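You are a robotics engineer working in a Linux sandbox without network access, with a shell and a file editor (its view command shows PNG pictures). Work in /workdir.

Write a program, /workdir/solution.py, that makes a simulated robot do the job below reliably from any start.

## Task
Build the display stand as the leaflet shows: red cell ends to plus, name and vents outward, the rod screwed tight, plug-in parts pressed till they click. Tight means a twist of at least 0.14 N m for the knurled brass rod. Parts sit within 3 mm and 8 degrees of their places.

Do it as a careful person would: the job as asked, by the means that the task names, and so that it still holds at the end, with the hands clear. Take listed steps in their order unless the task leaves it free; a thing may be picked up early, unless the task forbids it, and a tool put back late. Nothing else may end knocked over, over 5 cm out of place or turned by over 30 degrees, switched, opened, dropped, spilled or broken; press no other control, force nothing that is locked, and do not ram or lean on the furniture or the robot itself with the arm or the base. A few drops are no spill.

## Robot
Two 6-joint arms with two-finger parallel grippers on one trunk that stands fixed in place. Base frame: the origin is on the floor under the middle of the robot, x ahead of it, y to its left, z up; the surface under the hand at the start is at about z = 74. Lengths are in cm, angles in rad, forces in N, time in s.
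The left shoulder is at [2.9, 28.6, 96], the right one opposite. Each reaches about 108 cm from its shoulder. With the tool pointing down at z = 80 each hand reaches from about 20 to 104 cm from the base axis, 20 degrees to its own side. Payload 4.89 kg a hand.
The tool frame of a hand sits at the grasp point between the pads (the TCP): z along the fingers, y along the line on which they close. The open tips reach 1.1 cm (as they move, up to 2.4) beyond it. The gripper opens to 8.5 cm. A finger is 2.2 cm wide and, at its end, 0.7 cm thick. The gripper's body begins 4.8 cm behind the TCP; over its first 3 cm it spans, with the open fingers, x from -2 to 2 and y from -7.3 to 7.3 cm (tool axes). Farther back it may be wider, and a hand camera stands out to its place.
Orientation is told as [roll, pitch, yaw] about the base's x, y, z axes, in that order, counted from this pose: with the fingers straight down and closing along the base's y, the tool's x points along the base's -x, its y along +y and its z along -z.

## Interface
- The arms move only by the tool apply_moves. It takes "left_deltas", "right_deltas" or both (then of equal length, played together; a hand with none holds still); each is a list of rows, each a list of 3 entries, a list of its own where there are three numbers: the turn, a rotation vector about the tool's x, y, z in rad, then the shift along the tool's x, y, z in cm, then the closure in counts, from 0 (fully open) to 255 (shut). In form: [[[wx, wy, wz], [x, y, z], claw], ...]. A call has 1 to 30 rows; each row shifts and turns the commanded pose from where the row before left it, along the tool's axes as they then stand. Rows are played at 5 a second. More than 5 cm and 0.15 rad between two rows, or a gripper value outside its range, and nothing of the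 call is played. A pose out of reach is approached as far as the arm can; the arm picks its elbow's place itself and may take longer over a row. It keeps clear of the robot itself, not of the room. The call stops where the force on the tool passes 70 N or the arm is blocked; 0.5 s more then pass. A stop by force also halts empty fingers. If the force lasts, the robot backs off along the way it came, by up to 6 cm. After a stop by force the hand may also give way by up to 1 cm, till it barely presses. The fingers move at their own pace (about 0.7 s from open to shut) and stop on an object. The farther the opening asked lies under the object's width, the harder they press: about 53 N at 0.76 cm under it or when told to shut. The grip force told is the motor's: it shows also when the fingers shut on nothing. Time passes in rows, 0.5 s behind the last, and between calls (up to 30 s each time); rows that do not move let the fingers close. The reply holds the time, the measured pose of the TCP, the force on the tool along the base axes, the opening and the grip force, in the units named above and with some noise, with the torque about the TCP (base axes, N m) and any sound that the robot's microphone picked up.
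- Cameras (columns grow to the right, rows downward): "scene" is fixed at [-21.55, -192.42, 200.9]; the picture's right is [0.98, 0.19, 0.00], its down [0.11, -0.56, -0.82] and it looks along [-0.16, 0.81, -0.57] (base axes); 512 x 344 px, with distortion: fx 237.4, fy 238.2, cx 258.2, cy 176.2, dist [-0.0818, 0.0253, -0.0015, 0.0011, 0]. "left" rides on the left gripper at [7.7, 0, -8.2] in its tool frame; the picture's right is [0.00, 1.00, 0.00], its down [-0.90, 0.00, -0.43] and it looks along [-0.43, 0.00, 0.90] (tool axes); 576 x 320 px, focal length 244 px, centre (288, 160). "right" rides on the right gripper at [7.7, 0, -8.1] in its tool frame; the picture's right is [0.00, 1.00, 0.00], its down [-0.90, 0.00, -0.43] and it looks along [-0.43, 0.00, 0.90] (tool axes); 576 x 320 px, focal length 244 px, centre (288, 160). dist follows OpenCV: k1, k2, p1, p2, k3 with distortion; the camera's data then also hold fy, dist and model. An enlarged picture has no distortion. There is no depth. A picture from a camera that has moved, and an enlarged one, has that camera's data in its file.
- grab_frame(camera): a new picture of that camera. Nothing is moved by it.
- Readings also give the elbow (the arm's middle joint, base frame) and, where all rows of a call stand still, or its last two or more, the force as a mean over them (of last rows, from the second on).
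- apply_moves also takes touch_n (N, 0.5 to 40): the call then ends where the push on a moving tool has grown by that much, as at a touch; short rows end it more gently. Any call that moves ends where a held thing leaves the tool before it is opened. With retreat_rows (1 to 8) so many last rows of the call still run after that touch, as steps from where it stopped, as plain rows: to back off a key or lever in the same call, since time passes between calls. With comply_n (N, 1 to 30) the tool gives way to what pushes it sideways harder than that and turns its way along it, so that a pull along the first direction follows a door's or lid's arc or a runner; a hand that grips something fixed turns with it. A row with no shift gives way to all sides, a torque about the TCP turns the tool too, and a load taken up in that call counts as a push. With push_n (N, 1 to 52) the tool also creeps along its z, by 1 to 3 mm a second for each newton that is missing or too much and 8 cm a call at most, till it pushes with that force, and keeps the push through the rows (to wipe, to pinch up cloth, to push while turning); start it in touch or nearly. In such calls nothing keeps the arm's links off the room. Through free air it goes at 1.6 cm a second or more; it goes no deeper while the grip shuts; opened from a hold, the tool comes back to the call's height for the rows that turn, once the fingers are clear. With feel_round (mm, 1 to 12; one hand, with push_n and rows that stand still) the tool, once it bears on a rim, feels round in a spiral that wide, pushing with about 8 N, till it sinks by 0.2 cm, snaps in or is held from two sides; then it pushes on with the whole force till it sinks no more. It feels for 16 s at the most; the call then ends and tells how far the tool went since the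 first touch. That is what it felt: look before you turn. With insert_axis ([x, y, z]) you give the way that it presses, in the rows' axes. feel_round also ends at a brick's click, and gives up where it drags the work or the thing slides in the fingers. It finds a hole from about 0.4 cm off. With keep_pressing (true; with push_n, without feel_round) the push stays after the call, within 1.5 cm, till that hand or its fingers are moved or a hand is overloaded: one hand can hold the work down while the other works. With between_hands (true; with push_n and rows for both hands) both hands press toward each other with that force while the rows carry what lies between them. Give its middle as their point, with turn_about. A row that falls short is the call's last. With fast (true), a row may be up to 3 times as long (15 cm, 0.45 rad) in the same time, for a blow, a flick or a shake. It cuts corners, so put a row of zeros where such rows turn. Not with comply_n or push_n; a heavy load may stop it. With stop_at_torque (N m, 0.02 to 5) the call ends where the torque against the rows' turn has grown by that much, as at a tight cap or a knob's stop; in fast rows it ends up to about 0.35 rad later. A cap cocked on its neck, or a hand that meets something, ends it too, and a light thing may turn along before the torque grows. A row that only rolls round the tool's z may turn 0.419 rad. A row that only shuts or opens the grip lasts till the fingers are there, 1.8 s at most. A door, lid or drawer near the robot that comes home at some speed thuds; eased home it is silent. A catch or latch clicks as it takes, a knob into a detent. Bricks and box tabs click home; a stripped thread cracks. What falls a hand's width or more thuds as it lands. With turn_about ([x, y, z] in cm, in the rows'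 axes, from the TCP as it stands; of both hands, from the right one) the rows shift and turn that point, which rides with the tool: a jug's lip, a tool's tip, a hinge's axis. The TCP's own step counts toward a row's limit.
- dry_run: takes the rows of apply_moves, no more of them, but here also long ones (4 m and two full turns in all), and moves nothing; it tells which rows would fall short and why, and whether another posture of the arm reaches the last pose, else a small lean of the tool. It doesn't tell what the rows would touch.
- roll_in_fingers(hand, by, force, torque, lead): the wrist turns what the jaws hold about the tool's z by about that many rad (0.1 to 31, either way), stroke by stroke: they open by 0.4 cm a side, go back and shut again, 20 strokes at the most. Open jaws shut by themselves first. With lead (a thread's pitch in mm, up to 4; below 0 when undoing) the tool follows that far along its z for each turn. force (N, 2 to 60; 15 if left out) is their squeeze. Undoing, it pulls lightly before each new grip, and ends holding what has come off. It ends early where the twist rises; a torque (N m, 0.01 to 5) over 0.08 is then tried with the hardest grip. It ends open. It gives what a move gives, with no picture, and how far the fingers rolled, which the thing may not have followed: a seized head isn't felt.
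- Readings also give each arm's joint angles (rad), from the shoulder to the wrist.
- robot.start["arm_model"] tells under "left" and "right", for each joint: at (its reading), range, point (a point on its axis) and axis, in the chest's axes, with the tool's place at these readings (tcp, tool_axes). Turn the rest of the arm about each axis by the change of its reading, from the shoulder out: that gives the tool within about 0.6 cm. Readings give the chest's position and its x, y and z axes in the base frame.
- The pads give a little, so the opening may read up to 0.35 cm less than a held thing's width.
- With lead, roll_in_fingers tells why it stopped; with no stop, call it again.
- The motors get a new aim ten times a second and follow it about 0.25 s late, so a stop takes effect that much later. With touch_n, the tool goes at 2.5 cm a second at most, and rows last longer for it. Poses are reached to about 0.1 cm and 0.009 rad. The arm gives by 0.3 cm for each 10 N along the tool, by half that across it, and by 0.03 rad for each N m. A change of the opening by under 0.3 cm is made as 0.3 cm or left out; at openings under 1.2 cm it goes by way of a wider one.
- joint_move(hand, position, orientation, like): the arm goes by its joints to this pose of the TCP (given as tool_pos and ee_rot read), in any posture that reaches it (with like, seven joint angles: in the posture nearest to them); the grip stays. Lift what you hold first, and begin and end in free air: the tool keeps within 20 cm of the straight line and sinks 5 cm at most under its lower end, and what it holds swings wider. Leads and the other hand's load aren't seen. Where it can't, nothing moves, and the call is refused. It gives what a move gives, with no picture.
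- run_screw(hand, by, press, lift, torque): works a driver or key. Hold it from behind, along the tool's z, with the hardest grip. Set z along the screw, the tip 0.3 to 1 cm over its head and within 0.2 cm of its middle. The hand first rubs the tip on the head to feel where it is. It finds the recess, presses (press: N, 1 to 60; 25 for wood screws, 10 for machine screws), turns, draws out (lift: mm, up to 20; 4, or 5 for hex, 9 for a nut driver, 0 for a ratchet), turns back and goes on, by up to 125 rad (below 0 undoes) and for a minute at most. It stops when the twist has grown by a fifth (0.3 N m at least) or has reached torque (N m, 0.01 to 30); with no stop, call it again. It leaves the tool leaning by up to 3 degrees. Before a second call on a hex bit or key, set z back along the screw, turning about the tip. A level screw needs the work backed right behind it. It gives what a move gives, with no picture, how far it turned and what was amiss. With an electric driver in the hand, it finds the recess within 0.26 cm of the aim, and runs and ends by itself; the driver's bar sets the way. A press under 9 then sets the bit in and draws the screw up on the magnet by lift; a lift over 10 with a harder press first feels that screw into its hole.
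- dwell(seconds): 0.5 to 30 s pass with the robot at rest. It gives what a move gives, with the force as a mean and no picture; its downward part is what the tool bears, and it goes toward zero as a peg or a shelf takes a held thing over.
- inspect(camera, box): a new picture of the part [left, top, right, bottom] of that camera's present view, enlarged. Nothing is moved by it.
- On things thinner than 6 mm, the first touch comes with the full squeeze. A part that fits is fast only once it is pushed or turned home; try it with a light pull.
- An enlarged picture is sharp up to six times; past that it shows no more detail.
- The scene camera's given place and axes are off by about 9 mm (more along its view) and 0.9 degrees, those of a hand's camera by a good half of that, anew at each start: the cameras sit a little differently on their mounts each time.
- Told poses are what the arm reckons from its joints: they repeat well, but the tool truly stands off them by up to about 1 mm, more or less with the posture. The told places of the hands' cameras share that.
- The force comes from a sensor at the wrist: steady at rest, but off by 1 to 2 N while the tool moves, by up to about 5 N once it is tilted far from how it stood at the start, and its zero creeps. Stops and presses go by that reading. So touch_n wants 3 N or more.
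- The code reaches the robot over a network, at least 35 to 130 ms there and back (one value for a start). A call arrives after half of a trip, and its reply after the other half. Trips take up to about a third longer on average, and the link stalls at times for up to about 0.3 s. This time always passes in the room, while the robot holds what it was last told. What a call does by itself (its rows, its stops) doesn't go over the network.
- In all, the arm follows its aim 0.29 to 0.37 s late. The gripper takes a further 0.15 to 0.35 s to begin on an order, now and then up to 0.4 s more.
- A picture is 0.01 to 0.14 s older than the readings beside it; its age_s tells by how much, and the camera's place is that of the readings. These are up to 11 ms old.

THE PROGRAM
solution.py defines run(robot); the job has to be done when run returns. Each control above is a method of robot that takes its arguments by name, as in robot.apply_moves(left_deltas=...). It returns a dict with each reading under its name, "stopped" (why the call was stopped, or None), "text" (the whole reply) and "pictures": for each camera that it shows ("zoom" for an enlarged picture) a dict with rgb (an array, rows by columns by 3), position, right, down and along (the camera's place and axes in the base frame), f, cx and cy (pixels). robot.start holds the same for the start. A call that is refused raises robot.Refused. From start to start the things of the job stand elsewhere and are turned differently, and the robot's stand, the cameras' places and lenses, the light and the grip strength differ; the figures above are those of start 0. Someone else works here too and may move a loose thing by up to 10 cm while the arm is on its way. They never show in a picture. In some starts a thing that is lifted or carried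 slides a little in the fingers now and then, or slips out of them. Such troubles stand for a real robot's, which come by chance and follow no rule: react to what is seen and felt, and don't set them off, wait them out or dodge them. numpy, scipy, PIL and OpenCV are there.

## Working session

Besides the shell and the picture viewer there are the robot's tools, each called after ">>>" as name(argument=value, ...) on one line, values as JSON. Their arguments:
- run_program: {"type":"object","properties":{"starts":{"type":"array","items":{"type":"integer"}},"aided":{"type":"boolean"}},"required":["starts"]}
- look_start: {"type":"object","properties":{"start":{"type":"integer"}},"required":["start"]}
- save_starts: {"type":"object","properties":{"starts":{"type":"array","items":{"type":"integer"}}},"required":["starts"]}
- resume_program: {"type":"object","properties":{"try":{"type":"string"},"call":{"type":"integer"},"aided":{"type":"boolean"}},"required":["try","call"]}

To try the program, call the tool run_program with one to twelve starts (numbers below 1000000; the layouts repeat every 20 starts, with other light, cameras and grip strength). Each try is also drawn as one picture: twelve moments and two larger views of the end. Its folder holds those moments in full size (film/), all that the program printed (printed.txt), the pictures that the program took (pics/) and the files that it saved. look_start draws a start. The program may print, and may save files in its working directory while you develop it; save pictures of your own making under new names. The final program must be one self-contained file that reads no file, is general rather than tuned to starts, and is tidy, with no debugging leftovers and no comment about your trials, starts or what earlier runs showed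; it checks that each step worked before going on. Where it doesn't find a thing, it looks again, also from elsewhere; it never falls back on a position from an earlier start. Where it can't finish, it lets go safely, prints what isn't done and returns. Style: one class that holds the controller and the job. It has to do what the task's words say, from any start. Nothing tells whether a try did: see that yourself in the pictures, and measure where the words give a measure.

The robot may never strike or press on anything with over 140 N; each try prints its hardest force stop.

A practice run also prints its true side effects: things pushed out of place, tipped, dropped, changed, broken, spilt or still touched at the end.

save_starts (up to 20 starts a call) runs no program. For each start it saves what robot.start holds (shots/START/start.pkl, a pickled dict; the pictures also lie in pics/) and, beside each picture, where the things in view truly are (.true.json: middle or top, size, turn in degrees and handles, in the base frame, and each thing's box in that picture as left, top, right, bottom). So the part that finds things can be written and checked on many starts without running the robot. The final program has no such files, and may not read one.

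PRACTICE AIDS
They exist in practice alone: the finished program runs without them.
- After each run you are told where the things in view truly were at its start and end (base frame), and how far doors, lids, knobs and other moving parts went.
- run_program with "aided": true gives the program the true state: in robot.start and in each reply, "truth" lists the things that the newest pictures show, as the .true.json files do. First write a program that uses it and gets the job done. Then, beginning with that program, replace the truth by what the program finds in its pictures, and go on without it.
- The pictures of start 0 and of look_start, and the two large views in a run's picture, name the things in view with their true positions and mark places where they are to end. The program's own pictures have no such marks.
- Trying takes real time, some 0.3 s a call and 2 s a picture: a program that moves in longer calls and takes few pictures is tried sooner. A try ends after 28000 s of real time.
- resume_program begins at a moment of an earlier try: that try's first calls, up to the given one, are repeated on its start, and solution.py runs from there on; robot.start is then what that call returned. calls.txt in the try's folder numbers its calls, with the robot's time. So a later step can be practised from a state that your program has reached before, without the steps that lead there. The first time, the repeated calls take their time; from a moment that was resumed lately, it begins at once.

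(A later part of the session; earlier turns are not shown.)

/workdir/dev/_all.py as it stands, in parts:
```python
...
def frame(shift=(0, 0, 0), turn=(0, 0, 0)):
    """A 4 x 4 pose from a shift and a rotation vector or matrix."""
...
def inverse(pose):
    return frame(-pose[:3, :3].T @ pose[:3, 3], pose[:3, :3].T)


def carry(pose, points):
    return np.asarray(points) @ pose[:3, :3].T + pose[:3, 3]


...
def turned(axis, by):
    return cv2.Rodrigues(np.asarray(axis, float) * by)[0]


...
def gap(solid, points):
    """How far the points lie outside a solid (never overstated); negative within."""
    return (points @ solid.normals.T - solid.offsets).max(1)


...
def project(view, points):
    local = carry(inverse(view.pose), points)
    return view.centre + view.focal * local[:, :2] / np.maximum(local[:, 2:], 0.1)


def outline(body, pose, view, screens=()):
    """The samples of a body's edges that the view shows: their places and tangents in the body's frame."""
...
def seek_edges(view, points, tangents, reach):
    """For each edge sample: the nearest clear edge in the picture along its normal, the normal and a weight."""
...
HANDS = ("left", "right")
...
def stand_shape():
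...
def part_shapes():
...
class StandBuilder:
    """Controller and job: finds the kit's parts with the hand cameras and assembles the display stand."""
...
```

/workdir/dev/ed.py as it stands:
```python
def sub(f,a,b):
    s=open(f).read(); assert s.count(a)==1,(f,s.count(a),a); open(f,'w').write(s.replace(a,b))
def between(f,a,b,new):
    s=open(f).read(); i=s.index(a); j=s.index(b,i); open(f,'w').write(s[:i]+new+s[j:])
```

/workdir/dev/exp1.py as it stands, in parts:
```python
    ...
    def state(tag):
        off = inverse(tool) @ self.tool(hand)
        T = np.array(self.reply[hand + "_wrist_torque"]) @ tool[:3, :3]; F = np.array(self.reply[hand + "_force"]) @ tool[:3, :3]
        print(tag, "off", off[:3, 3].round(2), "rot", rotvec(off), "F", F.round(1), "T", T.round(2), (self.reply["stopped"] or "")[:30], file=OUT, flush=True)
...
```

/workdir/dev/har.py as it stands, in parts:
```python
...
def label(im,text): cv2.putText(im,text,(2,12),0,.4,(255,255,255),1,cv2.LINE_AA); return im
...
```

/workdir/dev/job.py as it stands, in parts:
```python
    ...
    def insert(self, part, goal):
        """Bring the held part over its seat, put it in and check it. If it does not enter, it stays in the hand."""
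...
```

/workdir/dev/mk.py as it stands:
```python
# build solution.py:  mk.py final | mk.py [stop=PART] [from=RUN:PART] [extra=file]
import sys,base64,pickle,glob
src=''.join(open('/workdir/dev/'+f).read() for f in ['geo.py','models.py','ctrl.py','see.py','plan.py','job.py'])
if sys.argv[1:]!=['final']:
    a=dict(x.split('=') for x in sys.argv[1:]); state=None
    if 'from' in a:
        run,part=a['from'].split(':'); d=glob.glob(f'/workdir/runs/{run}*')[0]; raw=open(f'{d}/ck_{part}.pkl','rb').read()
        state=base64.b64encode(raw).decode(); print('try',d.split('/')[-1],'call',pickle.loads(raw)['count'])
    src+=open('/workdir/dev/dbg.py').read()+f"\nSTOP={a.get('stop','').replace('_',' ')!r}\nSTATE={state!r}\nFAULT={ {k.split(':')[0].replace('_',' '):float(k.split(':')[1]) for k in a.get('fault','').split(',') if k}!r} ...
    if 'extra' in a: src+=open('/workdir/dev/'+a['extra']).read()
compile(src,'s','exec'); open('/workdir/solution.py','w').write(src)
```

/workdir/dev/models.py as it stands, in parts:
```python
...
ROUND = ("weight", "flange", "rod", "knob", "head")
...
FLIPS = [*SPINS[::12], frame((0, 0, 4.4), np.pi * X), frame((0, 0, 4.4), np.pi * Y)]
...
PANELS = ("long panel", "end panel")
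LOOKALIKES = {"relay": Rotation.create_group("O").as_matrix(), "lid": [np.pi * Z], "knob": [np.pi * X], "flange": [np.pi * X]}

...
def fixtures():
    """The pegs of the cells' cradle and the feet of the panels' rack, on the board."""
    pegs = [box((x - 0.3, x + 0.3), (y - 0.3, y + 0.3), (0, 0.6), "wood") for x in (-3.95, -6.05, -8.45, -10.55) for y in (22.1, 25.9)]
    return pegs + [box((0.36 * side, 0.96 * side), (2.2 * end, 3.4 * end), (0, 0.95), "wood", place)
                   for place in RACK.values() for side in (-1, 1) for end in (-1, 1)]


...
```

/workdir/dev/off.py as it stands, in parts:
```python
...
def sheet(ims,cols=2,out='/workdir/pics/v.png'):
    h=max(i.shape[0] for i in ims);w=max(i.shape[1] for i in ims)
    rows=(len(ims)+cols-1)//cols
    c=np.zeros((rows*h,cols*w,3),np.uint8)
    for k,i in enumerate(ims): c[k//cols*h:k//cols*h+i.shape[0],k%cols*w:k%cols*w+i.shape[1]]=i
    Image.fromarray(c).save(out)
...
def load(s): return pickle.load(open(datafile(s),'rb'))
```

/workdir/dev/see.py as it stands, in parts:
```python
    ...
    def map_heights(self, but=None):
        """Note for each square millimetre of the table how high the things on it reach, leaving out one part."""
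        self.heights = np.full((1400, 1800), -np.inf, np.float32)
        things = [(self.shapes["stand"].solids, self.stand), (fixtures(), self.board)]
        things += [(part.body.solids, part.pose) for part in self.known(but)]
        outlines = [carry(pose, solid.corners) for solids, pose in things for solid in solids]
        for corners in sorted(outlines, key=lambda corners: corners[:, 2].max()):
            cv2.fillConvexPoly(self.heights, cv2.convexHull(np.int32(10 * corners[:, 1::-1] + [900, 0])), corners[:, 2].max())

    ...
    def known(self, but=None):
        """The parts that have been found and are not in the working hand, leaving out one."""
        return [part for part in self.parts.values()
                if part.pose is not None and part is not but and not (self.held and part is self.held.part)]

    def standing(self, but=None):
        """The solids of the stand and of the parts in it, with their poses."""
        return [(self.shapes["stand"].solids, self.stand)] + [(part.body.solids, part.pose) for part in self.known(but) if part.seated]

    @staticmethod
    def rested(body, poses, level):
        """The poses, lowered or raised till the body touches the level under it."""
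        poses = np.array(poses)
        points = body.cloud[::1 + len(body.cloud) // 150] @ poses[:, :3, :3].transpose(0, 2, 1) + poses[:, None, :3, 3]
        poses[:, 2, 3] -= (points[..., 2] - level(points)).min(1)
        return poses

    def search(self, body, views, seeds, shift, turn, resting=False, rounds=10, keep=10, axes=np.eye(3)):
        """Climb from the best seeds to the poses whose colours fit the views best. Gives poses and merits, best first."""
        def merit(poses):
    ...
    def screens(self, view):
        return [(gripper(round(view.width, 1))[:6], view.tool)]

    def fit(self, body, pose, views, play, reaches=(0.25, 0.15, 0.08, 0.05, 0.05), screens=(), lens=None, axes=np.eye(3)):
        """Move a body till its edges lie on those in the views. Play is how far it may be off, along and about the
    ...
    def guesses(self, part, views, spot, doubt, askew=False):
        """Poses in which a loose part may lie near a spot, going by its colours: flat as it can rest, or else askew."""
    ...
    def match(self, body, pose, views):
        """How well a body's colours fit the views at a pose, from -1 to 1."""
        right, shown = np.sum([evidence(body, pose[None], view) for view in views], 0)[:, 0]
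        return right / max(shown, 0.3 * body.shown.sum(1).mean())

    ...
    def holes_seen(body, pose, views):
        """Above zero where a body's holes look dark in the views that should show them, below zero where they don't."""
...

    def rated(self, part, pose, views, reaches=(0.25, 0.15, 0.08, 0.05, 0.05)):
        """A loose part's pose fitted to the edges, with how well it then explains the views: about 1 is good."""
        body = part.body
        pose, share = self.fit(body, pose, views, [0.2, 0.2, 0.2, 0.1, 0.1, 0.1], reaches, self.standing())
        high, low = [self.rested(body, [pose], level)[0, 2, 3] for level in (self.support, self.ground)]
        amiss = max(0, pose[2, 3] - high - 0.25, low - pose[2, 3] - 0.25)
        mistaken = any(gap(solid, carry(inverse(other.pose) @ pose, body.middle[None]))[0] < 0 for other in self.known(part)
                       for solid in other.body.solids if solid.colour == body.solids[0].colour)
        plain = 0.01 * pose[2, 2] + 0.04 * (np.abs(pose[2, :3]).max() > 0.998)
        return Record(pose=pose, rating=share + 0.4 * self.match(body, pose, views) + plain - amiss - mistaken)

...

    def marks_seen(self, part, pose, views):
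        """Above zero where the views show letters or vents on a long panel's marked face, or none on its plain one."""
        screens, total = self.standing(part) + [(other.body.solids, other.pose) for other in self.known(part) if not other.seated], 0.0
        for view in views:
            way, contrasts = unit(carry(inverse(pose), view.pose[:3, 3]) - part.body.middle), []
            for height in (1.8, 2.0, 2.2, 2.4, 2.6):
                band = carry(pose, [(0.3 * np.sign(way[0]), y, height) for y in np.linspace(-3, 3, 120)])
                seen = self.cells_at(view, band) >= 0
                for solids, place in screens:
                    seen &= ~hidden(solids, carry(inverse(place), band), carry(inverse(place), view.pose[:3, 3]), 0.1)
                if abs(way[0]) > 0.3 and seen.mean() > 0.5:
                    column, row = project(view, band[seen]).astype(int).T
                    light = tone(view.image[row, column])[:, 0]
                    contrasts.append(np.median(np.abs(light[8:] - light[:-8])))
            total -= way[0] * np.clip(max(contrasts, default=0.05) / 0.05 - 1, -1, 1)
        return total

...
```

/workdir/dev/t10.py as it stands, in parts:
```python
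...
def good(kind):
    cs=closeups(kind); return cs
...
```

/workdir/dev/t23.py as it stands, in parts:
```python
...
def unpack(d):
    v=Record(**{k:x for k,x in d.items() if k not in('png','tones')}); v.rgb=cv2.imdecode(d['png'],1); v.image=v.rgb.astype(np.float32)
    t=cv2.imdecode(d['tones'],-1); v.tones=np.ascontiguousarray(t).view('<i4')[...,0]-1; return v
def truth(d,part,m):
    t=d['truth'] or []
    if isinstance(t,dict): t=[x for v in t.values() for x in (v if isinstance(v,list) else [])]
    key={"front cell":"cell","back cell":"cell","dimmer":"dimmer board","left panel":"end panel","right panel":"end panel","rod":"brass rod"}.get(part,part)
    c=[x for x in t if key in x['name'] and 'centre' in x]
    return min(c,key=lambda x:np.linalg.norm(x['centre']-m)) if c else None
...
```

```bash
cd /workdir/dev; python3 mk.py final && python3 -c "
import sys; sys.path.insert(0,'/workdir'); import solution; print('ok')"; cat t22.py; echo ------; cat t23.py; echo -----; cat sm.sh z.sh ed.py; ls /workdir/runs | tail -14; ls /workdir/runs/020_start49 | grep case | tr '\n' ' '
```

```text
ok
from t14 import *
b=scene(7); p=b.parts['dimmer']; t=time.time(); s=b.stroke('left',p); print(s and (s.tool[:3,3],s.shift),time.time()-t)
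b=scene(13); p=b.parts['left panel']
for n in ('name panel','vent panel'): q=b.parts[n]; q.pose=b.seat(q); q.seated=True
b.map_heights(p); p.pose=b.rested(p.body,[p.pose@frame((0,0,0),1.2*Y)@frame((0,0,0))],b.support)[0]; print(p.pose)
t=time.time(); print(b.plan(p),time.time()-t); s=b.stroke('left',p); print(s and (s.tool[:3,3],s.shift),time.time()-t)
------
from har import *
import glob,collections
def unpack(d):
    v=Record(**{k:x for k,x in d.items() if k not in('png','tones')}); v.rgb=cv2.imdecode(d['png'],1); v.image=v.rgb.astype(np.float32)
    t=cv2.imdecode(d['tones'],-1); v.tones=np.ascontiguousarray(t).view('<i4')[...,0]-1; return v
def truth(d,part,m):
    t=d['truth'] or []
    if isinstance(t,dict): t=[x for v in t.values() for x in (v if isinstance(v,list) else [])]
    key={"front cell":"cell","back cell":"cell","dimmer":"dimmer board","left panel":"end panel","right panel":"end panel","rod":"brass rod"}.get(part,part)
    c=[x for x in t if key in x['name'] and 'centre' in x]
    return min(c,key=lambda x:np.linalg.norm(x['centre']-m)) if c else None
if __name__=='__main__':
  b=builder(0); res=collections.defaultdict(list)
  for f in sorted(glob.glob(f'/workdir/runs/{sys.argv[1]}*/weigh_*.pkl')):
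    d=pickle.load(open(f,'rb')); v=unpack(d['view']); p=b.parts[d['part']]; b.hand=d['hand']
    b.loads[b.hand]=Record(part=p,grip=d['grip'],width=d['width']); b.close_up=lambda *a:v; b.tool=lambda h:d['tool']
    b.weigh_up(); m0,m1=[carry(v.tool@g,p.body.middle) for g in (d['grip'],b.held.grip)]; t=truth(d,d['part'],m1)
    if not t: continue
    e0,e1=t['centre']-m0,t['centre']-m1; res[p.kind].append(e1)
    if np.abs(e1).max()>.17 or np.abs(m1-m0).max()>.14: print(f[-25:-4],p.kind,'before',e0.round(2),'after',e1.round(2),'rot',rotvec(b.held.grip@inverse(d['grip'])).round(2),'tilt',t.get('tilt'),round(np.degrees(np.arccos((v.tool@b.held.grip)[2,2].clip(-1,1)))))
  for k,e in res.items(): print(k,len(e),np.median(e,0).round(2),np.std(e,0).round(2))
-----
#!/bin/bash
# sm.sh RUN: events per try
for d in /workdir/runs/$1*; do echo "== $(basename $d): $(grep -a -e '^ *after' -e SLIP -e INJECTED -e FAILED -e '^ *drag' -e '^ *hand_over' -e '^ *let_go' -e '^ *fasten' -e '^ *find_stand' -e '^ *set_down' -e Traceback $d/log.txt | sed 's/^ *//; s/ @[0-9]*//; s/ true.*//; s/ fast.*//; s/^after /./; s/ height -\?0.[01][0-9]*//; s/ height None/?/; s/^set_down.*/dn/; s/ panel/P/; s/ cell/C/; s/ height /^/' | awk '{if($0 ~ /^\.[a-zA-Z]*$/ && prev ~ /^\.[a-zA-Z]*$/) {prev=$0; next}; prev=$0; printf "%s; ", $0}')"; done
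#!/bin/bash
# z.sh RUN FROM TO [lines] [width]
echo "=== $1"; sed -n "/$2/,/$3/p" /workdir/runs/$1/log.txt | grep -v -e "fit.identify" -e "study" -e creep -e "^ *-> [-01]" -e "^ *grip" -e "^ *insert" | sed 's/^ *//; s/ height None//; s/fast False//; s/ apply / /; s/share //; s/match //; s/moved //; s/long panel/LP/; s/end panel/EP/; s/ panel/P/; s/fit.glance./gl/; s/fit.refit./rf/; s/plan .* -> step/plan/; s/ \[[-. 0-9]*\]$//; s/settle \(x.\) .* p\[/settle \1 p[/' | cut -c1-${5:-130} | head -${4:-20}
def sub(f,a,b):
    s=open(f).read(); assert s.count(a)==1,(f,s.count(a),a); open(f,'w').write(s.replace(a,b))
def between(f,a,b,new):
    s=open(f).read(); i=s.index(a); j=s.index(b,i); open(f,'w').write(s[:i]+new+s[j:])
019_start33
019_start38
020_start32
020_start34
020_start35
020_start36
020_start37
020_start39
020_start40
020_start46
020_start47
020_start48
020_start49
020_start53
case_0189_id_dimmer.pkl case_0194_spot_dimmer.pkl case_0200_id_dimmer.pkl case_0221_id_dimmer.pkl case_0299_id_longpanel.pkl case_0320_id_longpanel.pkl case_0335_id_longpanel.pkl case_0373_id_longpanel.pkl case_0379_id_longpanel.pkl case_0429_id_endpanel.pkl case_0534_id_flange.pkl 
```

```bash
cd /workdir/dev; mkdir -p bak7; cp geo.py models.py ctrl.py see.py plan.py job.py dbg.py bak7/; cat har.py; echo; cat t19.py; echo; cat t20.py | head -40; ./z.sh 020_start49 "install name" "install left" 70 150
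```

```text
# offline harness: builds the class from the dev sources and feeds it recorded views
import pickle,sys,time,numpy as np,cv2
from PIL import Image
SRC=['geo.py','models.py','ctrl.py','see.py']
import os
for extra in ('plan.py','job.py'):
    if os.path.exists('/workdir/dev/'+extra): SRC.append(extra)
exec(compile(''.join(open('/workdir/dev/'+f).read() for f in SRC),'/workdir/dev/_all.py','exec')); open('/workdir/dev/_all.py','w').write(''.join(open('/workdir/dev/'+f).read() for f in SRC))
np.set_printoptions(precision=3,suppress=True,linewidth=170)
def datafile(s): return f'/workdir/runs/{"009" if s<8 else "010"}_start{s}/data.pkl'
def load(s): return pickle.load(open(datafile(s),'rb'))
def builder(s):
    st=pickle.load(open(f'/workdir/shots/{s}/start.pkl','rb'))
    return StandBuilder(Record(start=st))
def mk(b,v):
    tag,hand,told,f,c,w,rgb=v
    b.reply={**b.reply,hand+'_width':w}
    def one(rgb,c):
        view=b.view(hand,dict(rgb=rgb,position=told[:3,3],right=told[:3,0],down=told[:3,1],along=told[:3,2],f=f,cx=c[0],cy=c[1])); view.rgb=np.ascontiguousarray(rgb); view.tag=tag; view.cast=b.cast[hand].copy(); return view
    if rgb.shape[1]>600:
        v=b.stitched([one(rgb[r:r+320,q:q+576],c-[q,r]) for r in (0,320) for q in (0,576)]); v.rgb=np.ascontiguousarray(rgb); return [v]
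    return [one(rgb,c)]
def draw(view,items,scale=1,colour=(0,255,255)):
    im=cv2.resize(view.rgb,None,fx=scale,fy=scale,interpolation=cv2.INTER_CUBIC)
    for body,pose in items:
        idx=outline(body,pose,view)
        if len(idx)==0: continue
        for u,v in project(view,carry(pose,body.points[idx])):
            cv2.circle(im,(int((u*scale-.5)*16),int((v*scale-.5)*16)),10,colour,-1,cv2.LINE_AA,4)
    return np.ascontiguousarray(im[::-1,::-1])
def crop(view,body,pose,size=200,items=None,pad=1.25):
    p=project(view,carry(pose,body.corners)); m=(p.min(0)+p.max(0))/2; h=max(np.ptp(p,axis=0).max()/2*pad,10); sc=size/2/h
    M=np.float32([[sc,0,size/2-m[0]*sc+.5*sc-.5],[0,sc,size/2-m[1]*sc+.5*sc-.5]])
    im=cv2.warpAffine(view.rgb,M,(size,size),flags=cv2.INTER_CUBIC)
    for bd,ps in items if items is not None else [(body,pose)]:
        idx=outline(bd,ps,view)
        if len(idx):
            for u,v in (project(view,carry(ps,bd.points[idx]))-m)*sc+size/2-.5: cv2.circle(im,(int(u*16),int(v*16)),8,(0,255,255),-1,cv2.LINE_AA,4)
    return np.ascontiguousarray(im[::-1,::-1])
def label(im,text): cv2.putText(im,text,(2,12),0,.4,(255,255,255),1,cv2.LINE_AA); return im
def sheet(ims,cols=2,out='/workdir/pics/v.png'):
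    h=max(i.shape[0] for i in ims);w=max(i.shape[1] for i in ims)
    c=np.zeros(((len(ims)+cols-1)//cols*h,cols*w,3),np.uint8)
    for k,i in enumerate(ims): c[k//cols*h:k//cols*h+i.shape[0],k%cols*w:k%cols*w+i.shape[1]]=i
    Image.fromarray(c).save(out)
KIND={'ballast weight':'weight','green cell':'cell','dimmer board':'dimmer','orange relay':'relay','stand lid':'lid','brass flange':'flange','knurled brass rod':'rod','padded rod head':'head','dimmer knob':'knob','vent panel':'long panel','name panel':'long panel','end panel':'end panel'}
def samples(solids,spacing):
    top=[];rows=[]
    for si,s in enumerate(solids):
        for a,b,one,other in s.edges:
            A,B=s.corners[a],s.corners[b]; n=max(1,int(np.linalg.norm(B-A)/spacing))
            n1,n2=(s.normals[-1],s.normals[-1]) if s.flat else (s.normals[one],s.normals[other])
            for t in (np.arange(n)+.5)/n:
                top.append((si,a,b,t)); rows.append(np.r_[A+t*(B-A),unit(B-A),n1,n2,s.flat or n1@n2<.9])
    top=np.array(top);rows=np.array(rows);keep=np.ones(len(top),bool)
    for si,o in enumerate(solids):
        if o.flat: continue
        same=np.array([solids[int(k)].colour==o.colour for k in top[:,0]])&(top[:,0]!=si)
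        keep&=~(same&(gap(o,rows[:,:3])<.004))
    top=top[keep];rows=rows[keep]
    off=np.cumsum([0]+[len(s.corners) for s in solids])
    ia=(off[top[:,0].astype(int)]+top[:,1]).astype(int);ib=(off[top[:,0].astype(int)]+top[:,2]).astype(int);t=top[:,3:4]
    def pts(sol):
        c=np.concatenate([s.corners for s in sol]);return c[ia]*(1-t)+c[ib]*t
    return Record(solids=solids,points=rows[:,:3],tangents=rows[:,3:6],normals=(rows[:,6:9],rows[:,9:12]),sharp=rows[:,12]>0,corners=np.concatenate([s.corners for s in solids])),pts
def jointfit(build,par,cases,reaches=(.2,.15,.1,.07,.05,.05),spacing=.08,sig=(.2,.2,.2,.1,.1,.1),b=None):
    """cases: list of [pose, views]; shared dimensions"""
    names=list(par); n=len(names); x=np.array([par[k] for k in names],float); x0=x.copy(); mkb=lambda x:build(Record(**dict(zip(names,x))))
    for reach in reaches:
        body,pts=samples(mkb(x),spacing); p0=pts(mkb(x)); dp=np.array([(pts(mkb(x+np.eye(n)[i]*1e-4))-p0)/1e-4 for i in range(n)])
        J=[];r=[];w=[];wd=[]
        for ci,(pose,views) in enumerate(cases):
            for v in views:
                idx=outline(body,pose,v,b.screens(v) if b else ())
                if len(idx)<5: continue
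                P=carry(pose,p0[idx]); L=carry(inverse(v.pose),P); span=max(2,round(reach*v.focal/np.median(L[:,2])))
                f,nr,we=seek_edges(v,P,body.tangents[idx]@pose[:3,:3].T,span)
                push=(np.c_[nr,-(nr*L[:,:2]).sum(1)/L[:,2]]*v.focal/L[:,2:])@v.pose[:3,:3].T
                j=np.zeros((len(idx),n+6*len(cases))); j[:,:n]=np.einsum('kij,ij->ik',dp[:,idx],push@pose[:3,:3]); j[:,n+6*ci:n+6*ci+6]=np.c_[push,np.cross(P-pose[:3,3],push)]
                J.append(j);r.append(((project(v,P)-f)*nr).sum(1));w.append(we);wd.append(np.full(len(idx),.3+span/5))
        J,r,w,wd=map(np.concatenate,(J,r,w,wd)); K=np.diag(np.r_[np.full(n,.2),np.tile(sig,len(cases))]**-2.); d=np.zeros(J.shape[1])
        for _ in range(8):
            t=w/(1+((r+J@d)/wd)**2)**1.5/wd**2/6; H=J.T@(J*t[:,None])+K
            d=-np.linalg.solve(H,J.T@(t*r)+K@np.r_[x-x0,np.zeros(len(d)-n)])
        x=x+d[:n]
        for ci,c in enumerate(cases):
            e=d[n+6*ci:n+6*ci+6]; c[0]=frame(c[0][:3,3]+e[:3],cv2.Rodrigues(e[3:])[0]@c[0][:3,:3])
    sd=np.sqrt(np.diag(np.linalg.inv(H)))
    print('res',np.median(np.abs(r+J@d)).round(2),', '.join(f'{k}={x[i]:.3f}({sd[i]*1000:.0f})' for i,k in enumerate(names)))
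    return samples(mkb(x),spacing)[0]
def closeups(kind,starts=range(20)):
    cal=pickle.load(open('cal.pkl','rb')); out,_=pickle.load(open('poses.pkl','rb')); cases=[]
    for s in starts:
        if s==10: continue
        d=load(s); b=builder(s); groups={}
        for h in HANDS: b.lens[h]=cal[s][h][0]
        for v in d['views']:
            if v[0]=='whole' or (isinstance(v[0],tuple) and KIND[v[0][0]]==kind):
                vs=mk(b,v)
                if v[0]!='whole': groups.setdefault(v[0],[]).extend(vs)
        for key,views in groups.items():
            for v in views: v.s=s; v.stand=cal[s][v.hand][1]
            cases.append([out[(s,)+key][1] if (s,)+key in out else frame(key[1]),views])
    return cases

from t14 import *
for s in map(int,sys.argv[1:]):
    b=scene(s); p=b.parts['dimmer']
    for n in ('weight','front cell','back cell'): q=b.parts[n]; q.pose=b.seat(q); q.seated=True
    t=time.time(); txt=''
    for k in range(4):
        b.hand=b.nearer_hand(p.pose[:3,3]); st=b.plan(p)
        if not st: txt+=' NONE'; break
        txt+=f" {st.hand[0]}{tl(st.take)}>{tl(st.give)} w{st.width} c{st.cost:.1f} |"; p.pose=st.goal
        if st.purpose=='seat': break
    print(s,txt,round(time.time()-t),flush=True)

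from t14 import *
rng=np.random.default_rng(1)
for s in map(int,sys.argv[1:]):
  for name in ('name panel','right panel'):
    b=scene(s); p=b.parts[name]
    for q in b.parts.values():
        if q is p: break
        q.pose=b.seat(q); q.seated=True
    out=[]
    for k in range(3):
        R=turned(Z,rng.uniform(0,6.28))@turned(Y,rng.choice([-1,1])*np.pi/2); p.pose=b.stand.copy(); p.pose=b.free_poses(p,R)[k]; t=time.time()
        b.hand=b.nearer_hand(p.pose[:3,3]); st=b.plan(p)
        if not st: out.append('NONE'); continue
        txt=f"{st.hand[0]} {st.purpose} {tl(st.take)}>{tl(st.give)} y{(inverse(st.goal)@st.give)[1,3]:.1f}"
        p.pose=st.goal; b.aim[st.hand]=st.give; b.reply={**b.reply,st.hand+'_width':4.4}; b.loads[st.hand]=True; b.hand=OTHER[st.hand]
        s2=b.plan(p,[b.hand],2); b.loads[st.hand]=None
        out.append(txt+(f" then {s2.purpose} {tl(s2.take)}>{tl(s2.give)} y{(inverse(s2.goal)@s2.give)[1,3]:.1f}" if s2 else ' then NONE')+f" {time.time()-t:.0f}s")
    print(s,name,' | '.join(out),flush=True)
=== 020_start49
install nameP @293
marks 0.72 y
found nameP <[82.04 17.56 74.86] 0> true[-.04 -.06 .04] tilt0
plan left seat w0.6 take<[82.04 14.26 79.71] 180> give<[72.27 -11.23 80.72] 180> 
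gl LP #302 1.00 0.39 [-.027 -.011 .]
gl LP #305 0.97 0.17 [.002 -.014 .001]
weigh LP #308 0.96 0.06 [-.03 . -.02] [-. . .] true[. -.03 .07] tilt0
weigh LP #310 0.82 0.09 [-.05 -.05 -.03] [-. . -.] true[-. -.01 .04] tilt0
rf stand #311 0.84 0.38 [.048 .029 .018]
INJECTED nameP at
SLIP nameP
marks 0.56 y
found nameP <[73.47 -8.82 78.4] 16> true[-.62 .69 -.12] tilt6
plan left seat w0.6 take<[72.27 -11.59 83.43] 164> give<[72.31 -11.2 80.74] 180> 
gl LP #323 0.95 0.38 [-.048 -.011 .]
gl LP #326 0.93 0.13 [-.002 -.002 .]
-> False 32s
after nameP  true[-.57 .7 -.12] tilt6
marks 0.72 y
found nameP <[72.35 -7.92 78.27] 2> height 2.374 true[-.08 -.04 -.07] tilt6
plan left seat w0.6 take<[72.27 -11.21 83.2] 176> give<[72.31 -11.33 80.73] 175> 
gl LP #338 0.96 0.29 [-.005 .034 .]
gl LP #341 0.88 0.15 [-.02 -.068 .001]
weigh LP #344 0.78 0.09 [. -. .01] [-. . .] true[-.03 -.05 -.04] tilt7
weigh LP #346 0.76 0.08 [-.03 -.02 .01] [-. . -.] true[-.06 -.01 -.05] tilt5
rf stand #347 0.22 0.03 [-.091 .128 -.001]
find_stand @347
#348 t677 l n15  p[67.91 -7.58 111.94] f[0.7, -1.9, -0.2] w0.6 heard: thud
fit[find_stand] stand #349 0.22 -0.27 [-.173 -.048 .]
fit[find_stand] stand #349 0.45 0.15 [.005 -.094 -.]
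fit[find_stand] stand #349 0.45 0.16 [-.095 -.127 -.]
fit[find_stand] stand #349 0.69 0.17 [-.049 .359 -.]
fit[find_stand] stand #349 0.69 0.17 [-.043 .405 -.]
fit[find_stand] stand #349 0.69 0.17 [-.081 .391 -.]
fit[find_stand] stand #349 0.69 0.17 [-.04 .39 -.]
fit[find_stand] stand #349 0.69 0.17 [-.046 .403 -.]
fit[find_stand] stand #349 0.68 0.16 [-.007 -.467 -.]
fit[find_stand] stand #349 0.23 -0.50 [.041 -.121 -.]
fit[find_stand] stand #349 0.22 -0.36 [-.052 -.094 -.]
weigh LP #354 0.81 0.09 [-.02 -. -.01] [-. . -.] true[.06 -.06 -.15] tilt5
rf stand #355 0.88 0.35 [-.085 -.026 .002]
settle x5 p[71.42 -9.62 85.73]
#361 t697 l n30 push6 comp1 p[71.45 -9.58 82.83] f[0.3, -2.2, 1.0] w0.6 
#362 t702 l n22 push6 comp1 p[71.38 -9.7 81.69] f[0.4, -3.1, 3.3] w0.6 
#363 t706 l n14 push6 comp1 p[71.39 -9.75 81.08] f[-0.3, -3.2, 3.9] w0.6 
#364 t708 l n10 push6 comp1 p[71.39 -9.75 80.95] f[-0.4, -3.7, 4.9] w0.6 
after nameP height 0.706  true[.12 -.06 7.1] tilt5
marks 0.62 y
found nameP <[72.77 -6.57 75.91] 3> height 0.009 true[-.15 -.07 -.] tilt0
after nameP height 0.009  true[-.15 -.07 -.] tilt0
install ventP @373
marks 0.34 y
found ventP <[87.05 17.62 74.89] 0> true[-.05 -.12 .01] tilt0
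plan left seat w0.6 take<[87.05 21.17 79.71] 170> give<[82.73 -6.25 80.71] 170> 
gl LP #382 0.97 0.47 [-.005 -.005 .]
gl LP #385 0.95 0.21 [.003 .018 .001]
weigh LP #388 0.92 0.08 [.03 .01 .] [. -. .] true[-.01 -.16 .] tilt0
weigh LP #390 0.94 0.10 [.01 -.04 .05] [-. -. -.] true[-.11 -.03 -.09] tilt0
rf stand #391 0.74 0.19 [.023 .004 -.008]
settle x5 p[82.71 -6.23 85.65]
#397 t769 l n30 push6 comp1 p[82.74 -6.28 80.72] f[-0.3, -1.7, 6.3] w0.6 
gl LP #401 1.00 0.37 [-.015 -.002 .]
after ventP height 0.000  true[-.07 -.09 .01] tilt0
install leftP @401
```

```bash
cd /workdir/dev; cat > cs.py <<'E'
# offline replay of identify cases
from t23 import *
def restore(state):
    b = StandBuilder.__new__(StandBuilder); b.__dict__.update(state)
    b.shapes = {"stand": stand_shape(), **part_shapes()}
    b.parts = {n: Record(**p, body=b.shapes[p["kind"]]) for n, p in state["parts"].items()}
    b.shots = {h: {**s, "rgb": np.zeros(s["shape"], np.uint8)} for h, s in state["shots"].items()}
    b.loads = {h: None for h in HANDS}; b.heights = None
    return b
def case(f):
    d=pickle.load(open(f,'rb')); b=restore(d['state']); vs=[unpack(v) for v in d['views']]
    return d,b,b.parts[d['part']],vs
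def tilt(p): return np.degrees(np.arccos(np.clip(p[2,2],-1,1)))
def report(d,p,r):
    m=carry(r.pose,p.body.middle); t=truth(d,d['part'],m)
    if not t: return 0,f'{r.rating:.2f} no truth'
    e=t['centre']-m; tt=t.get('tilt') or 0
    return max(np.abs(e).max(),abs(min(tt,180-tt)-min(tilt(r.pose),180-tilt(r.pose)))/10),f"{r.rating:.2f} err{e.round(2)} tilt {tilt(r.pose):.0f}/{tt} at{carry(inverse(d['state']['stand']),m).round(1)}"
if __name__=='__main__':
    for f in sorted(glob.glob(f'/workdir/runs/{sys.argv[1]}*/case_*_id_{sys.argv[2]}*.pkl')):
        d=pickle.load(open(f,'rb')); b=restore(d['state']); p=b.parts[d['part']]
        e,txt=report(d,p,d['result'])
        if e>.25: print(f[18:-4],len(d['views']),txt)
E
export OMP_NUM_THREADS=1 OPENBLAS_NUM_THREADS=1; python3 cs.py 020 long; python3 cs.py 020 end | head -20; ls /workdir/runs/020*/case_*_id_long* | wc -l
```

```text
start34/case_0277_id_longpanel 3 1.15 err[-0.18 -0.   -0.01] tilt 4/0 at[-4.7 -0.   3.2]
start35/case_0315_id_longpanel 3 0.84 err[ 0.01  0.22 -0.01] tilt 5/9 at[ 4.9 -0.1  5.7]
start35/case_0342_id_longpanel 3 1.18 err[-0.13  0.02  0.01] tilt 4/0 at[ 5.  -0.   3.2]
start39/case_0719_id_longpanel 3 0.93 err[ 0.38 -0.81 -0.07] tilt 64/65 at[3.3 3.5 2.6]
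start39/case_0740_id_longpanel 3 1.03 err[-0.01  0.05  0.11] tilt 87/90 at[-23.4  -0.7  -0.6]
start39/case_0773_id_longpanel 3 1.06 err[-0.   -0.01  0.1 ] tilt 87/90 at[-26.5  -8.3  -0.7]
start39/case_0789_id_longpanel 3 1.03 err[-0.01  0.08  0.11] tilt 87/90 at[-24.1  -2.9  -0.7]
start47/case_0433_id_longpanel 3 0.85 err[-0.11 -0.18  0.35] tilt 17/166 at[4.8 0.3 4.9]
start47/case_0465_id_longpanel 3 0.88 err[-0.1   0.03  0.38] tilt 11/166 at[ 4.8 -0.3  5. ]
start47/case_0498_id_longpanel 3 0.85 err[-0.23  0.29  0.05] tilt 16/166 at[ 5.  -0.3  5.3]
start48/case_0309_id_longpanel 3 1.19 err[-0.37  0.12  0.05] tilt 9/0 at[ 5.1 -0.   3.2]
start48/case_0351_id_longpanel 3 0.98 err[ 0.1   0.11 -0.39] tilt 13/15 at[5.1 0.6 5.9]
start49/case_0320_id_longpanel 3 0.88 err[-0.62  0.69 -0.12] tilt 16/6 at[-4.2 -0.7  5.6]
start49/case_0335_id_longpanel 3 0.91 err[-0.08 -0.04 -0.07] tilt 2/6 at[-4.8  0.   5.6]
start49/case_0373_id_longpanel 3 1.20 err[-0.15 -0.07 -0.  ] tilt 3/0 at[-4.6 -0.   3.2]
start53/case_0377_id_longpanel 3 0.94 err[0.09 0.46 0.05] tilt 88/90 at[10.3  3.9  0.4]
start53/case_0394_id_longpanel 3 0.89 err[ 0.21 -0.18  0.36] tilt 76/69 at[-1.7 -9.6  4. ]
start32/case_0347_id_endpanel 3 0.50 err[ 0.21  7.42 -5.46] tilt 29/0 at[3.7 8.  7.7]
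start32/case_0395_id_endpanel 3 0.95 err[-0.61 -0.05 -0.01] tilt 13/0 at[15.5 19.6  2.2]
start35/case_0382_id_endpanel 3 0.16 err[-0.09  1.63 -1.19] tilt 0/70 at[12.  27.   2.2]
start37/case_0399_id_endpanel 3 0.75 err[5.83 7.81 0.26] tilt 9/90 at[ 4.3 -0.   4.1]
start37/case_0407_id_endpanel 7 0.38 err[ 5.81  5.66 -3.14] tilt 12/90 at[4.3 2.1 7.5]
start37/case_0418_id_endpanel 3 0.12 err[-10.28 -29.41   3.22] tilt 29/90 at[20.3 37.2  1.2]
start37/case_0434_id_endpanel 3 0.08 err[ 10.29 -33.36   3.87] tilt 89/0 at[-10.3  43.1  -0.6]
start37/case_0440_id_endpanel 3 0.04 err[19.49  2.72  1.92] tilt 0/0 at[-19.4   7.    1.3]
start37/case_0461_id_endpanel 3 0.03 err[ 31.08 -15.88   1.96] tilt 2/0 at[-31.   25.5   1.3]
start37/case_0473_id_endpanel 3 0.08 err[37.21 71.    4.13] tilt 90/0 at[-37.  -61.4  -0.9]
start37/case_0479_id_endpanel 3 0.32 err[37.43 70.22  3.69] tilt 84/0 at[-37.2 -60.6  -0.5]
start39/case_0892_id_endpanel 3 0.52 err[-11.75   0.51  -7.54] tilt 22/88 at[-5.7 -4.7  7.5]
start39/case_0898_id_endpanel 6 0.51 err[-11.99  -0.14  -3.75] tilt 2/88 at[-5.5 -4.1  3.8]
start46/case_0353_id_endpanel 3 0.84 err[0.01 0.15 0.  ] tilt 87/90 at[12.4 24.1  1.3]
start47/case_0674_id_endpanel 3 0.58 err[-0.6   1.34  0.02] tilt 26/0 at[14.8 28.9  3.3]
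start47/case_0682_id_endpanel 7 0.62 err[0.15 1.37 0.13] tilt 0/0 at[14.  28.8  3.2]
start47/case_0693_id_endpanel 3 0.12 err[32.04 -1.48  2.8 ] tilt 90/0 at[-17.3  20.9  -0.5]
start47/case_0699_id_endpanel 3 0.21 err[31.65  7.57  2.55] tilt 89/0 at[-16.9  11.9  -0.2]
start47/case_0710_id_endpanel 3 0.17 err[29.86  8.54  0.9 ] tilt 23/0 at[-15.1  10.9   1.4]
start47/case_0716_id_endpanel 3 0.13 err[31.96 14.99  2.86] tilt 90/0 at[-17.2   4.4  -0.5]
53
```

```bash
cd /workdir/dev; cat > cv.py <<'E'
from cs import *
ims=[]
for a in sys.argv[1:]:
    s,n=a.split(':'); f=glob.glob(f'/workdir/runs/020_start{s}/case_{n}_id*')[0]; d,b,p,vs=case(f)
    for v in vs[:3]:
        im=cv2.resize(v.rgb,None,fx=.8,fy=.8,interpolation=cv2.INTER_AREA); pose=d['result'].pose
        idx=outline(p.body,pose,v,b.standing()+b.screens(v))
        for u,w in project(v,carry(pose,p.body.points[idx]))*.8: cv2.circle(im,(int(u*16),int(w*16)),8,(0,255,255),-1,cv2.LINE_AA,4)
        ims.append(label(np.ascontiguousarray(im[::-1,::-1]),a))
sheet(ims,3)
E
python3 cv.py 48:0309 49:0320 47:0433 32:0395
```

```text
(no output)
```

View /workdir/pics/v.png

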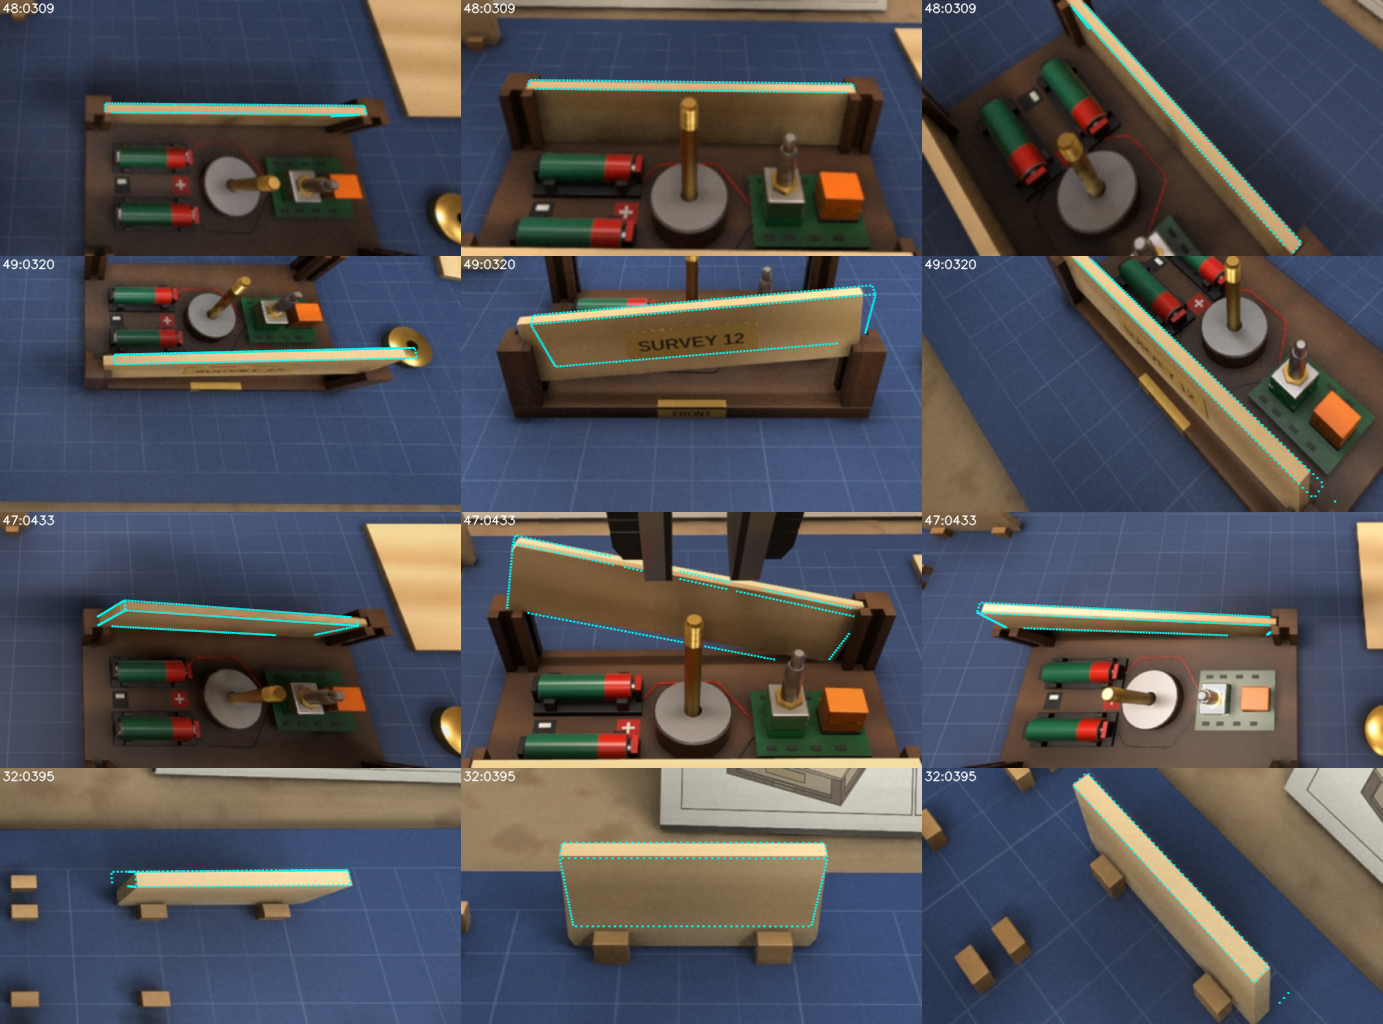

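```bash
cd /workdir/dev; cat > e1.py <<'E'
from ed import *
between('see.py','    def standing(self, but=None):','    @staticmethod\n    def rested','''    def standing(self, but=None):
        """The solids of the stand, the fixtures and the known parts but one, with their poses."""
        things = [(self.shapes["stand"].solids, self.stand), (fixtures(), self.board)]
        return things + [(part.body.solids, part.pose) for part in self.known(but)]

    def around(self, part, pose):
        """Those of the standing things that are near enough to hide or touch a part at a pose."""
        middle, things = carry(pose, part.body.middle), []
        for solids, place in self.standing(part):
            local = carry(inverse(place), middle[None])
            things.append(([solid for solid in solids if gap(solid, local)[0] < part.body.radius + 8], place))
        return [thing for thing in things if thing[0]]

''')
between('see.py','        things = [(self.shapes["stand"].solids, self.stand), (fixtures(), self.board)]\n        things += [(part','        for corners in sorted(outlines','''        outlines = [carry(pose, solid.corners) for solids, pose in self.standing(but) for solid in solids]
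''')
between('see.py','    def rated(self','    def marks_seen','''    def rated(self, part, pose, views, reaches=(0.25, 0.15, 0.08, 0.05, 0.05), tilt=0.1):
        """A loose part's pose fitted to the edges, with how well it then explains the views: about 1 is good."""
        body, around = part.body, self.around(part, pose)
        pose, share = self.fit(body, pose, views, [0.2, 0.2, 0.2, tilt, tilt, 0.1], reaches, around)
        high, low = [self.rested(body, [pose], level)[0, 2, 3] for level in (self.support, self.ground)]
        amiss = max(0, pose[2, 3] - high - 0.25, low - pose[2, 3] - 0.25)
        if part.kind in PANELS:
            amiss += sum(np.sum(gap(solid, carry(inverse(place) @ pose, body.cloud)) < -0.12) for solids, place in around[:2] for solid in solids) * 0.01
        mistaken = any(gap(solid, carry(inverse(other.pose) @ pose, body.middle[None]))[0] < 0 for other in self.known(part)
                       for solid in other.body.solids if solid.colour == body.solids[0].colour)
        plain = 0.01 * pose[2, 2] + 0.04 * (np.abs(pose[2, :3]).max() > 0.998)
        return Record(pose=pose, rating=share + 0.4 * self.match(body, pose, views) + plain - amiss - mistaken)

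    def identify(self, part, views, spot, hints=()):
        """The pose of a loose part from close views, with its rating. Hints are poses that it may have."""
        body, fits = part.body, []
        self.map_heights(part)
        for askew in (False, True):
            poses = self.guesses(part, views, spot, 0.15 * body.radius, askew) + ([] if askew else list(hints))
            fits += [self.rated(part, pose, views) for pose in poses]
            fits += [self.rated(part, pose, views, tilt=1e-4) for pose in poses if np.abs(pose[2, :3]).max() > 0.998]
            best = max(fits, key=lambda found: found.rating)
            if not 0.2 < best.rating < 0.9:
                break
        for _ in range(2 * (part.kind in PANELS and best.rating > 0.4)):
            best = max([best] + [self.rated(part, best.pose @ nudge, views) for nudge in NUDGES], key=lambda found: found.rating)
        alike = [best.pose @ frame(body.middle, turn) @ frame(-body.middle) for turn in LOOKALIKES.get(part.kind, [])]
        best = max([best] + [self.rated(part, pose, views, (0.15, 0.08, 0.05, 0.04)) for pose in alike],
                   key=lambda found: found.rating + self.holes_seen(body, found.pose, views) + 0.08 * found.pose[2, 2] * (part.kind in ROUND))
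        upright = abs(best.pose[2, :3]).argmax()
        up = best.pose[:3, upright] * np.sign(best.pose[2, upright])
        if up[2] > np.cos(min(0.05, 0.15 / body.radius)):
            middle = carry(best.pose, body.middle)
            level = frame(middle, np.cross(up, Z)) @ frame(-middle) @ best.pose
            best.pose = self.fit(body, level, views, [0.1, 0.1, 0.05, 1e-4, 1e-4, 0.05], (0.08, 0.05, 0.04), self.around(part, level))[0]
        if part.kind in PANELS:
            unmoved = np.abs(carry(best.pose, body.middle) - carry(part.pose, body.middle)).max() < 1
            best.pose = max((best.pose @ flip for flip in FLIPS), key=lambda pose: 0.4 * pose[2, 2]
                            + (0.2 + unmoved) * pose[:3, 1] @ part.pose[:3, 1]
                            + (part.kind == "long panel") * self.marks_seen(part, pose, views))
        return best

''')
sub('see.py','screens, total = self.standing(part) + [(other.body.solids, other.pose) for other in self.known(part) if not other.seated], 0.0','screens, total = self.around(part, pose), 0.0')
sub('models.py','LOOKALIKES = ','''# Small changes of a panel's pose that leave its long edges on one side where they are.
NUDGES = [frame((0, y, z), by * Y) @ frame(-z * Z) for y, by in [(0.6, 0), (-0.6, 0), (0, 0.1), (0, -0.1), (0, 0.22), (0, -0.22)] for z in (0, 4.4)[:1 + (y == 0)]]
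LOOKALIKES = ''')
E
python3 e1.py; cat > ci.py <<'E'
from cs import *
from multiprocessing import Pool
def one(f):
    d,b,p,vs=case(f); e0,t0=report(d,p,d['result'])
    t=truth(d,d['part'],d['args'][0])
    if not t or np.linalg.norm(t['centre']-d['args'][0])>p.body.radius+1: return
    s=time.time(); r=b.identify(p,vs,*d['args']); e1,t1=report(d,p,r)
    return f,e0,e1,t0,t1,time.time()-s
if __name__=='__main__':
    fs=sorted(f for k in sys.argv[2:] for f in glob.glob(f'/workdir/runs/{sys.argv[1]}*/case_*_id_{k}*.pkl'))
    with Pool(2) as P: R=[r for r in P.map(one,fs,1) if r]
    for f,e0,e1,t0,t1,s in R:
        if e1>.25: print(f[23:-4].replace('/case_',':').replace('_id',''),t1,f'(was {e0:.2f})')
    print(len(R),'bad before',sum(r[1]>.25 for r in R),'now',sum(r[2]>.25 for r in R),'time',np.mean([r[5] for r in R]).round(1))
E
export OMP_NUM_THREADS=1 OPENBLAS_NUM_THREADS=1; time python3 ci.py 020 long end
```

```text
32:0244_longpanel 0.95 err[-0.17 -0.01  0.04] tilt 61/64 at[-2.4  5.7  3. ] (was 0.23)
32:0347_endpanel 0.50 err[-0.26  0.79 -1.08] tilt 16/0 at[ 4.1 14.6  3.3] (was 7.42)
32:0395_endpanel 0.79 err[-0.52 -0.31 -0.4 ] tilt 15/0 at[15.4 19.8  2.6] (was 1.30)
34:0277_longpanel 1.17 err[-0.15  0.   -0.01] tilt 3/0 at[-4.7 -0.   3.2] (was 0.39)
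35:0315_longpanel 0.88 err[-0.52  0.79 -0.21] tilt 17/9 at[ 5.4 -0.7  5.9] (was 0.43)
35:0382_endpanel 0.16 err[-0.49  3.2  -2.18] tilt 0/70 at[12.4 25.5  3.2] (was 7.00)
39:0740_longpanel 1.08 err[0.04 0.03 0.1 ] tilt 87/90 at[-23.4  -0.7  -0.6] (was 0.26)
39:0756_longpanel 1.00 err[-0.01 -0.02  0.2 ] tilt 87/90 at[-28.8  -2.9  -0.7] (was 0.22)
39:0773_longpanel 1.06 err[-0.   -0.01  0.1 ] tilt 87/90 at[-26.5  -8.3  -0.7] (was 0.27)
39:0789_longpanel 1.03 err[-0.    0.08  0.1 ] tilt 87/90 at[-24.1  -2.9  -0.7] (was 0.27)
46:0434_endpanel 0.54 err[ 0.01 -0.01 -0.27] tilt 0/180 at[-0.   9.6  3.5] (was 0.16)
47:0433_longpanel 0.62 err[ 0.64  4.39 -3.84] tilt 79/166 at[ 4.1 -4.3  9.1] (was 0.35)
47:0628_longpanel 1.05 err[-0.31 -0.19  0.08] tilt 9/180 at[ 4.1 -0.8  3.1] (was 0.14)
47:0674_endpanel 0.58 err[-0.22  1.07 -1.1 ] tilt 39/0 at[14.4 29.1  4.4] (was 2.61)
48:0351_longpanel 0.91 err[ 0.14  0.16 -0.58] tilt 11/15 at[5.1 0.6 6.1] (was 0.39)
49:0320_longpanel 0.83 err[ 0.06 -0.05 -0.5 ] tilt 1/6 at[-4.9  0.   6. ] (was 0.97)
49:0335_longpanel 0.87 err[ 0.12 -0.01 -0.98] tilt 2/6 at[-5.   0.   6.5] (was 0.36)
53:0458_endpanel 0.39 err[-1.64  6.9  -4.39] tilt 74/0 at[5.  7.5 6.7] (was 8.99)
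53:0466_endpanel 0.68 err[1.14 0.39 0.06] tilt 0/0 at[ 2.2 13.9  2.2] (was 1.14)
74 bad before 25 now 19 time 6.0
real	3m50.891s
user	7m13.684s
sys	0m0.573s
```

```bash
cd /workdir/dev; cat > cw.py <<'E'
from cs import *
ims=[]
def paint(b,p,v,pose,txt):
    im=cv2.resize(v.rgb,None,fx=.8,fy=.8,interpolation=cv2.INTER_AREA)
    idx=outline(p.body,pose,v,b.around(p,pose)+b.screens(v)); P=carry(pose,p.body.points[idx])
    if len(idx):
      span=max(2,round(.05*v.focal/25)); f,n,w=seek_edges(v,P,p.body.tangents[idx]@pose[:3,:3].T,span); ok=(np.abs(((project(v,P)-f)*n).sum(1))<.9+span/5)*w
      for (u,q),o in zip(project(v,P)*.8,ok): cv2.circle(im,(int(u*16),int(q*16)),10,(int(255*(1-o)),int(255*o),int(255*o)),-1,cv2.LINE_AA,4)
    for s in fixtures():
        for u,q in project(v,carry(b.board,s.corners))*.8: cv2.circle(im,(int(u*16),int(q*16)),10,(255,255,0),-1,cv2.LINE_AA,4)
    return label(np.ascontiguousarray(im[::-1,::-1]),txt)
for a in sys.argv[1:]:
    s,n=a.split(':'); f=glob.glob(f'/workdir/runs/020_start{s}/case_{n}_id*')[0]; d,b,p,vs=case(f); b.map_heights(p)
    t=truth(d,d['part'],d['args'][0]); print(a,{k:t[k] for k in t if k in('centre','tilt','yaw','turn')},[np.round(h[:3,3],1) for h in d['args'][1][:1]])
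    yaw=np.radians(t.get('yaw',t.get('turn',0))+90); tl=np.radians(min(t['tilt'],180-t['tilt'])); c=[]
    for sg in (1,-1):
        R=turned(Z,yaw)@turned(X,sg*tl); pose=frame(t['centre']-R@p.body.middle,R); r=b.rated(p,pose,vs); c.append(r)
    r=max(c,key=lambda r:r.rating); print(report(d,p,r),b.fit(p.body,r.pose,vs,[1e-3]*6,(.05,),b.around(p,r.pose))[1],b.match(p.body,r.pose,vs))
    for v in vs[:3]: ims.append(paint(b,p,v,r.pose,a))
sheet(ims,3)
E
python3 cw.py 32:0395 49:0320 47:0433 47:0674
```

```text
32:0395 {'centre': [87.0, 16.5, 77.1], 'yaw': -90.0, 'tilt': 0} [array([87.1, 16.6, 79. ])]
(np.float64(0.10968620854806943), '1.20 err[-0.11 -0.07 -0.02] tilt 0/0 at[15.  19.6  2.2]') 0.9535763 0.47956615142933784
49:0320 {'centre': [72.3, -7.9, 80.4], 'yaw': -90.0, 'tilt': 6} [array([72.3, -7.9, 80.9])]
(np.float64(0.04226999810290977), '1.04 err[-0.04  0.03 -0.04] tilt 6/6 at[-4.8 -0.   5.5]') 0.887471 0.3595318862096803
47:0433 {'centre': [61.8, 7.1, 80.2], 'yaw': 90.0, 'tilt': 166} [array([61.9,  7.9, 77.6])]
(np.float64(0.06709042632709128), '0.92 err[-0.02 -0.07 -0.01] tilt 14/166 at[4.7 0.1 5.3]') 0.8232004 0.21341887403781404
47:0674 {'centre': [71.5, 37.2, 78.1], 'yaw': -94.0, 'tilt': 0} [array([69. , 33.7, 79.7])]
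(np.float64(0.14944813422147263), '0.99 err[ 0.03 -0.02  0.15] tilt 1/0 at[14.1 30.2  3.2]') 0.8458803 0.22670872250601432
```

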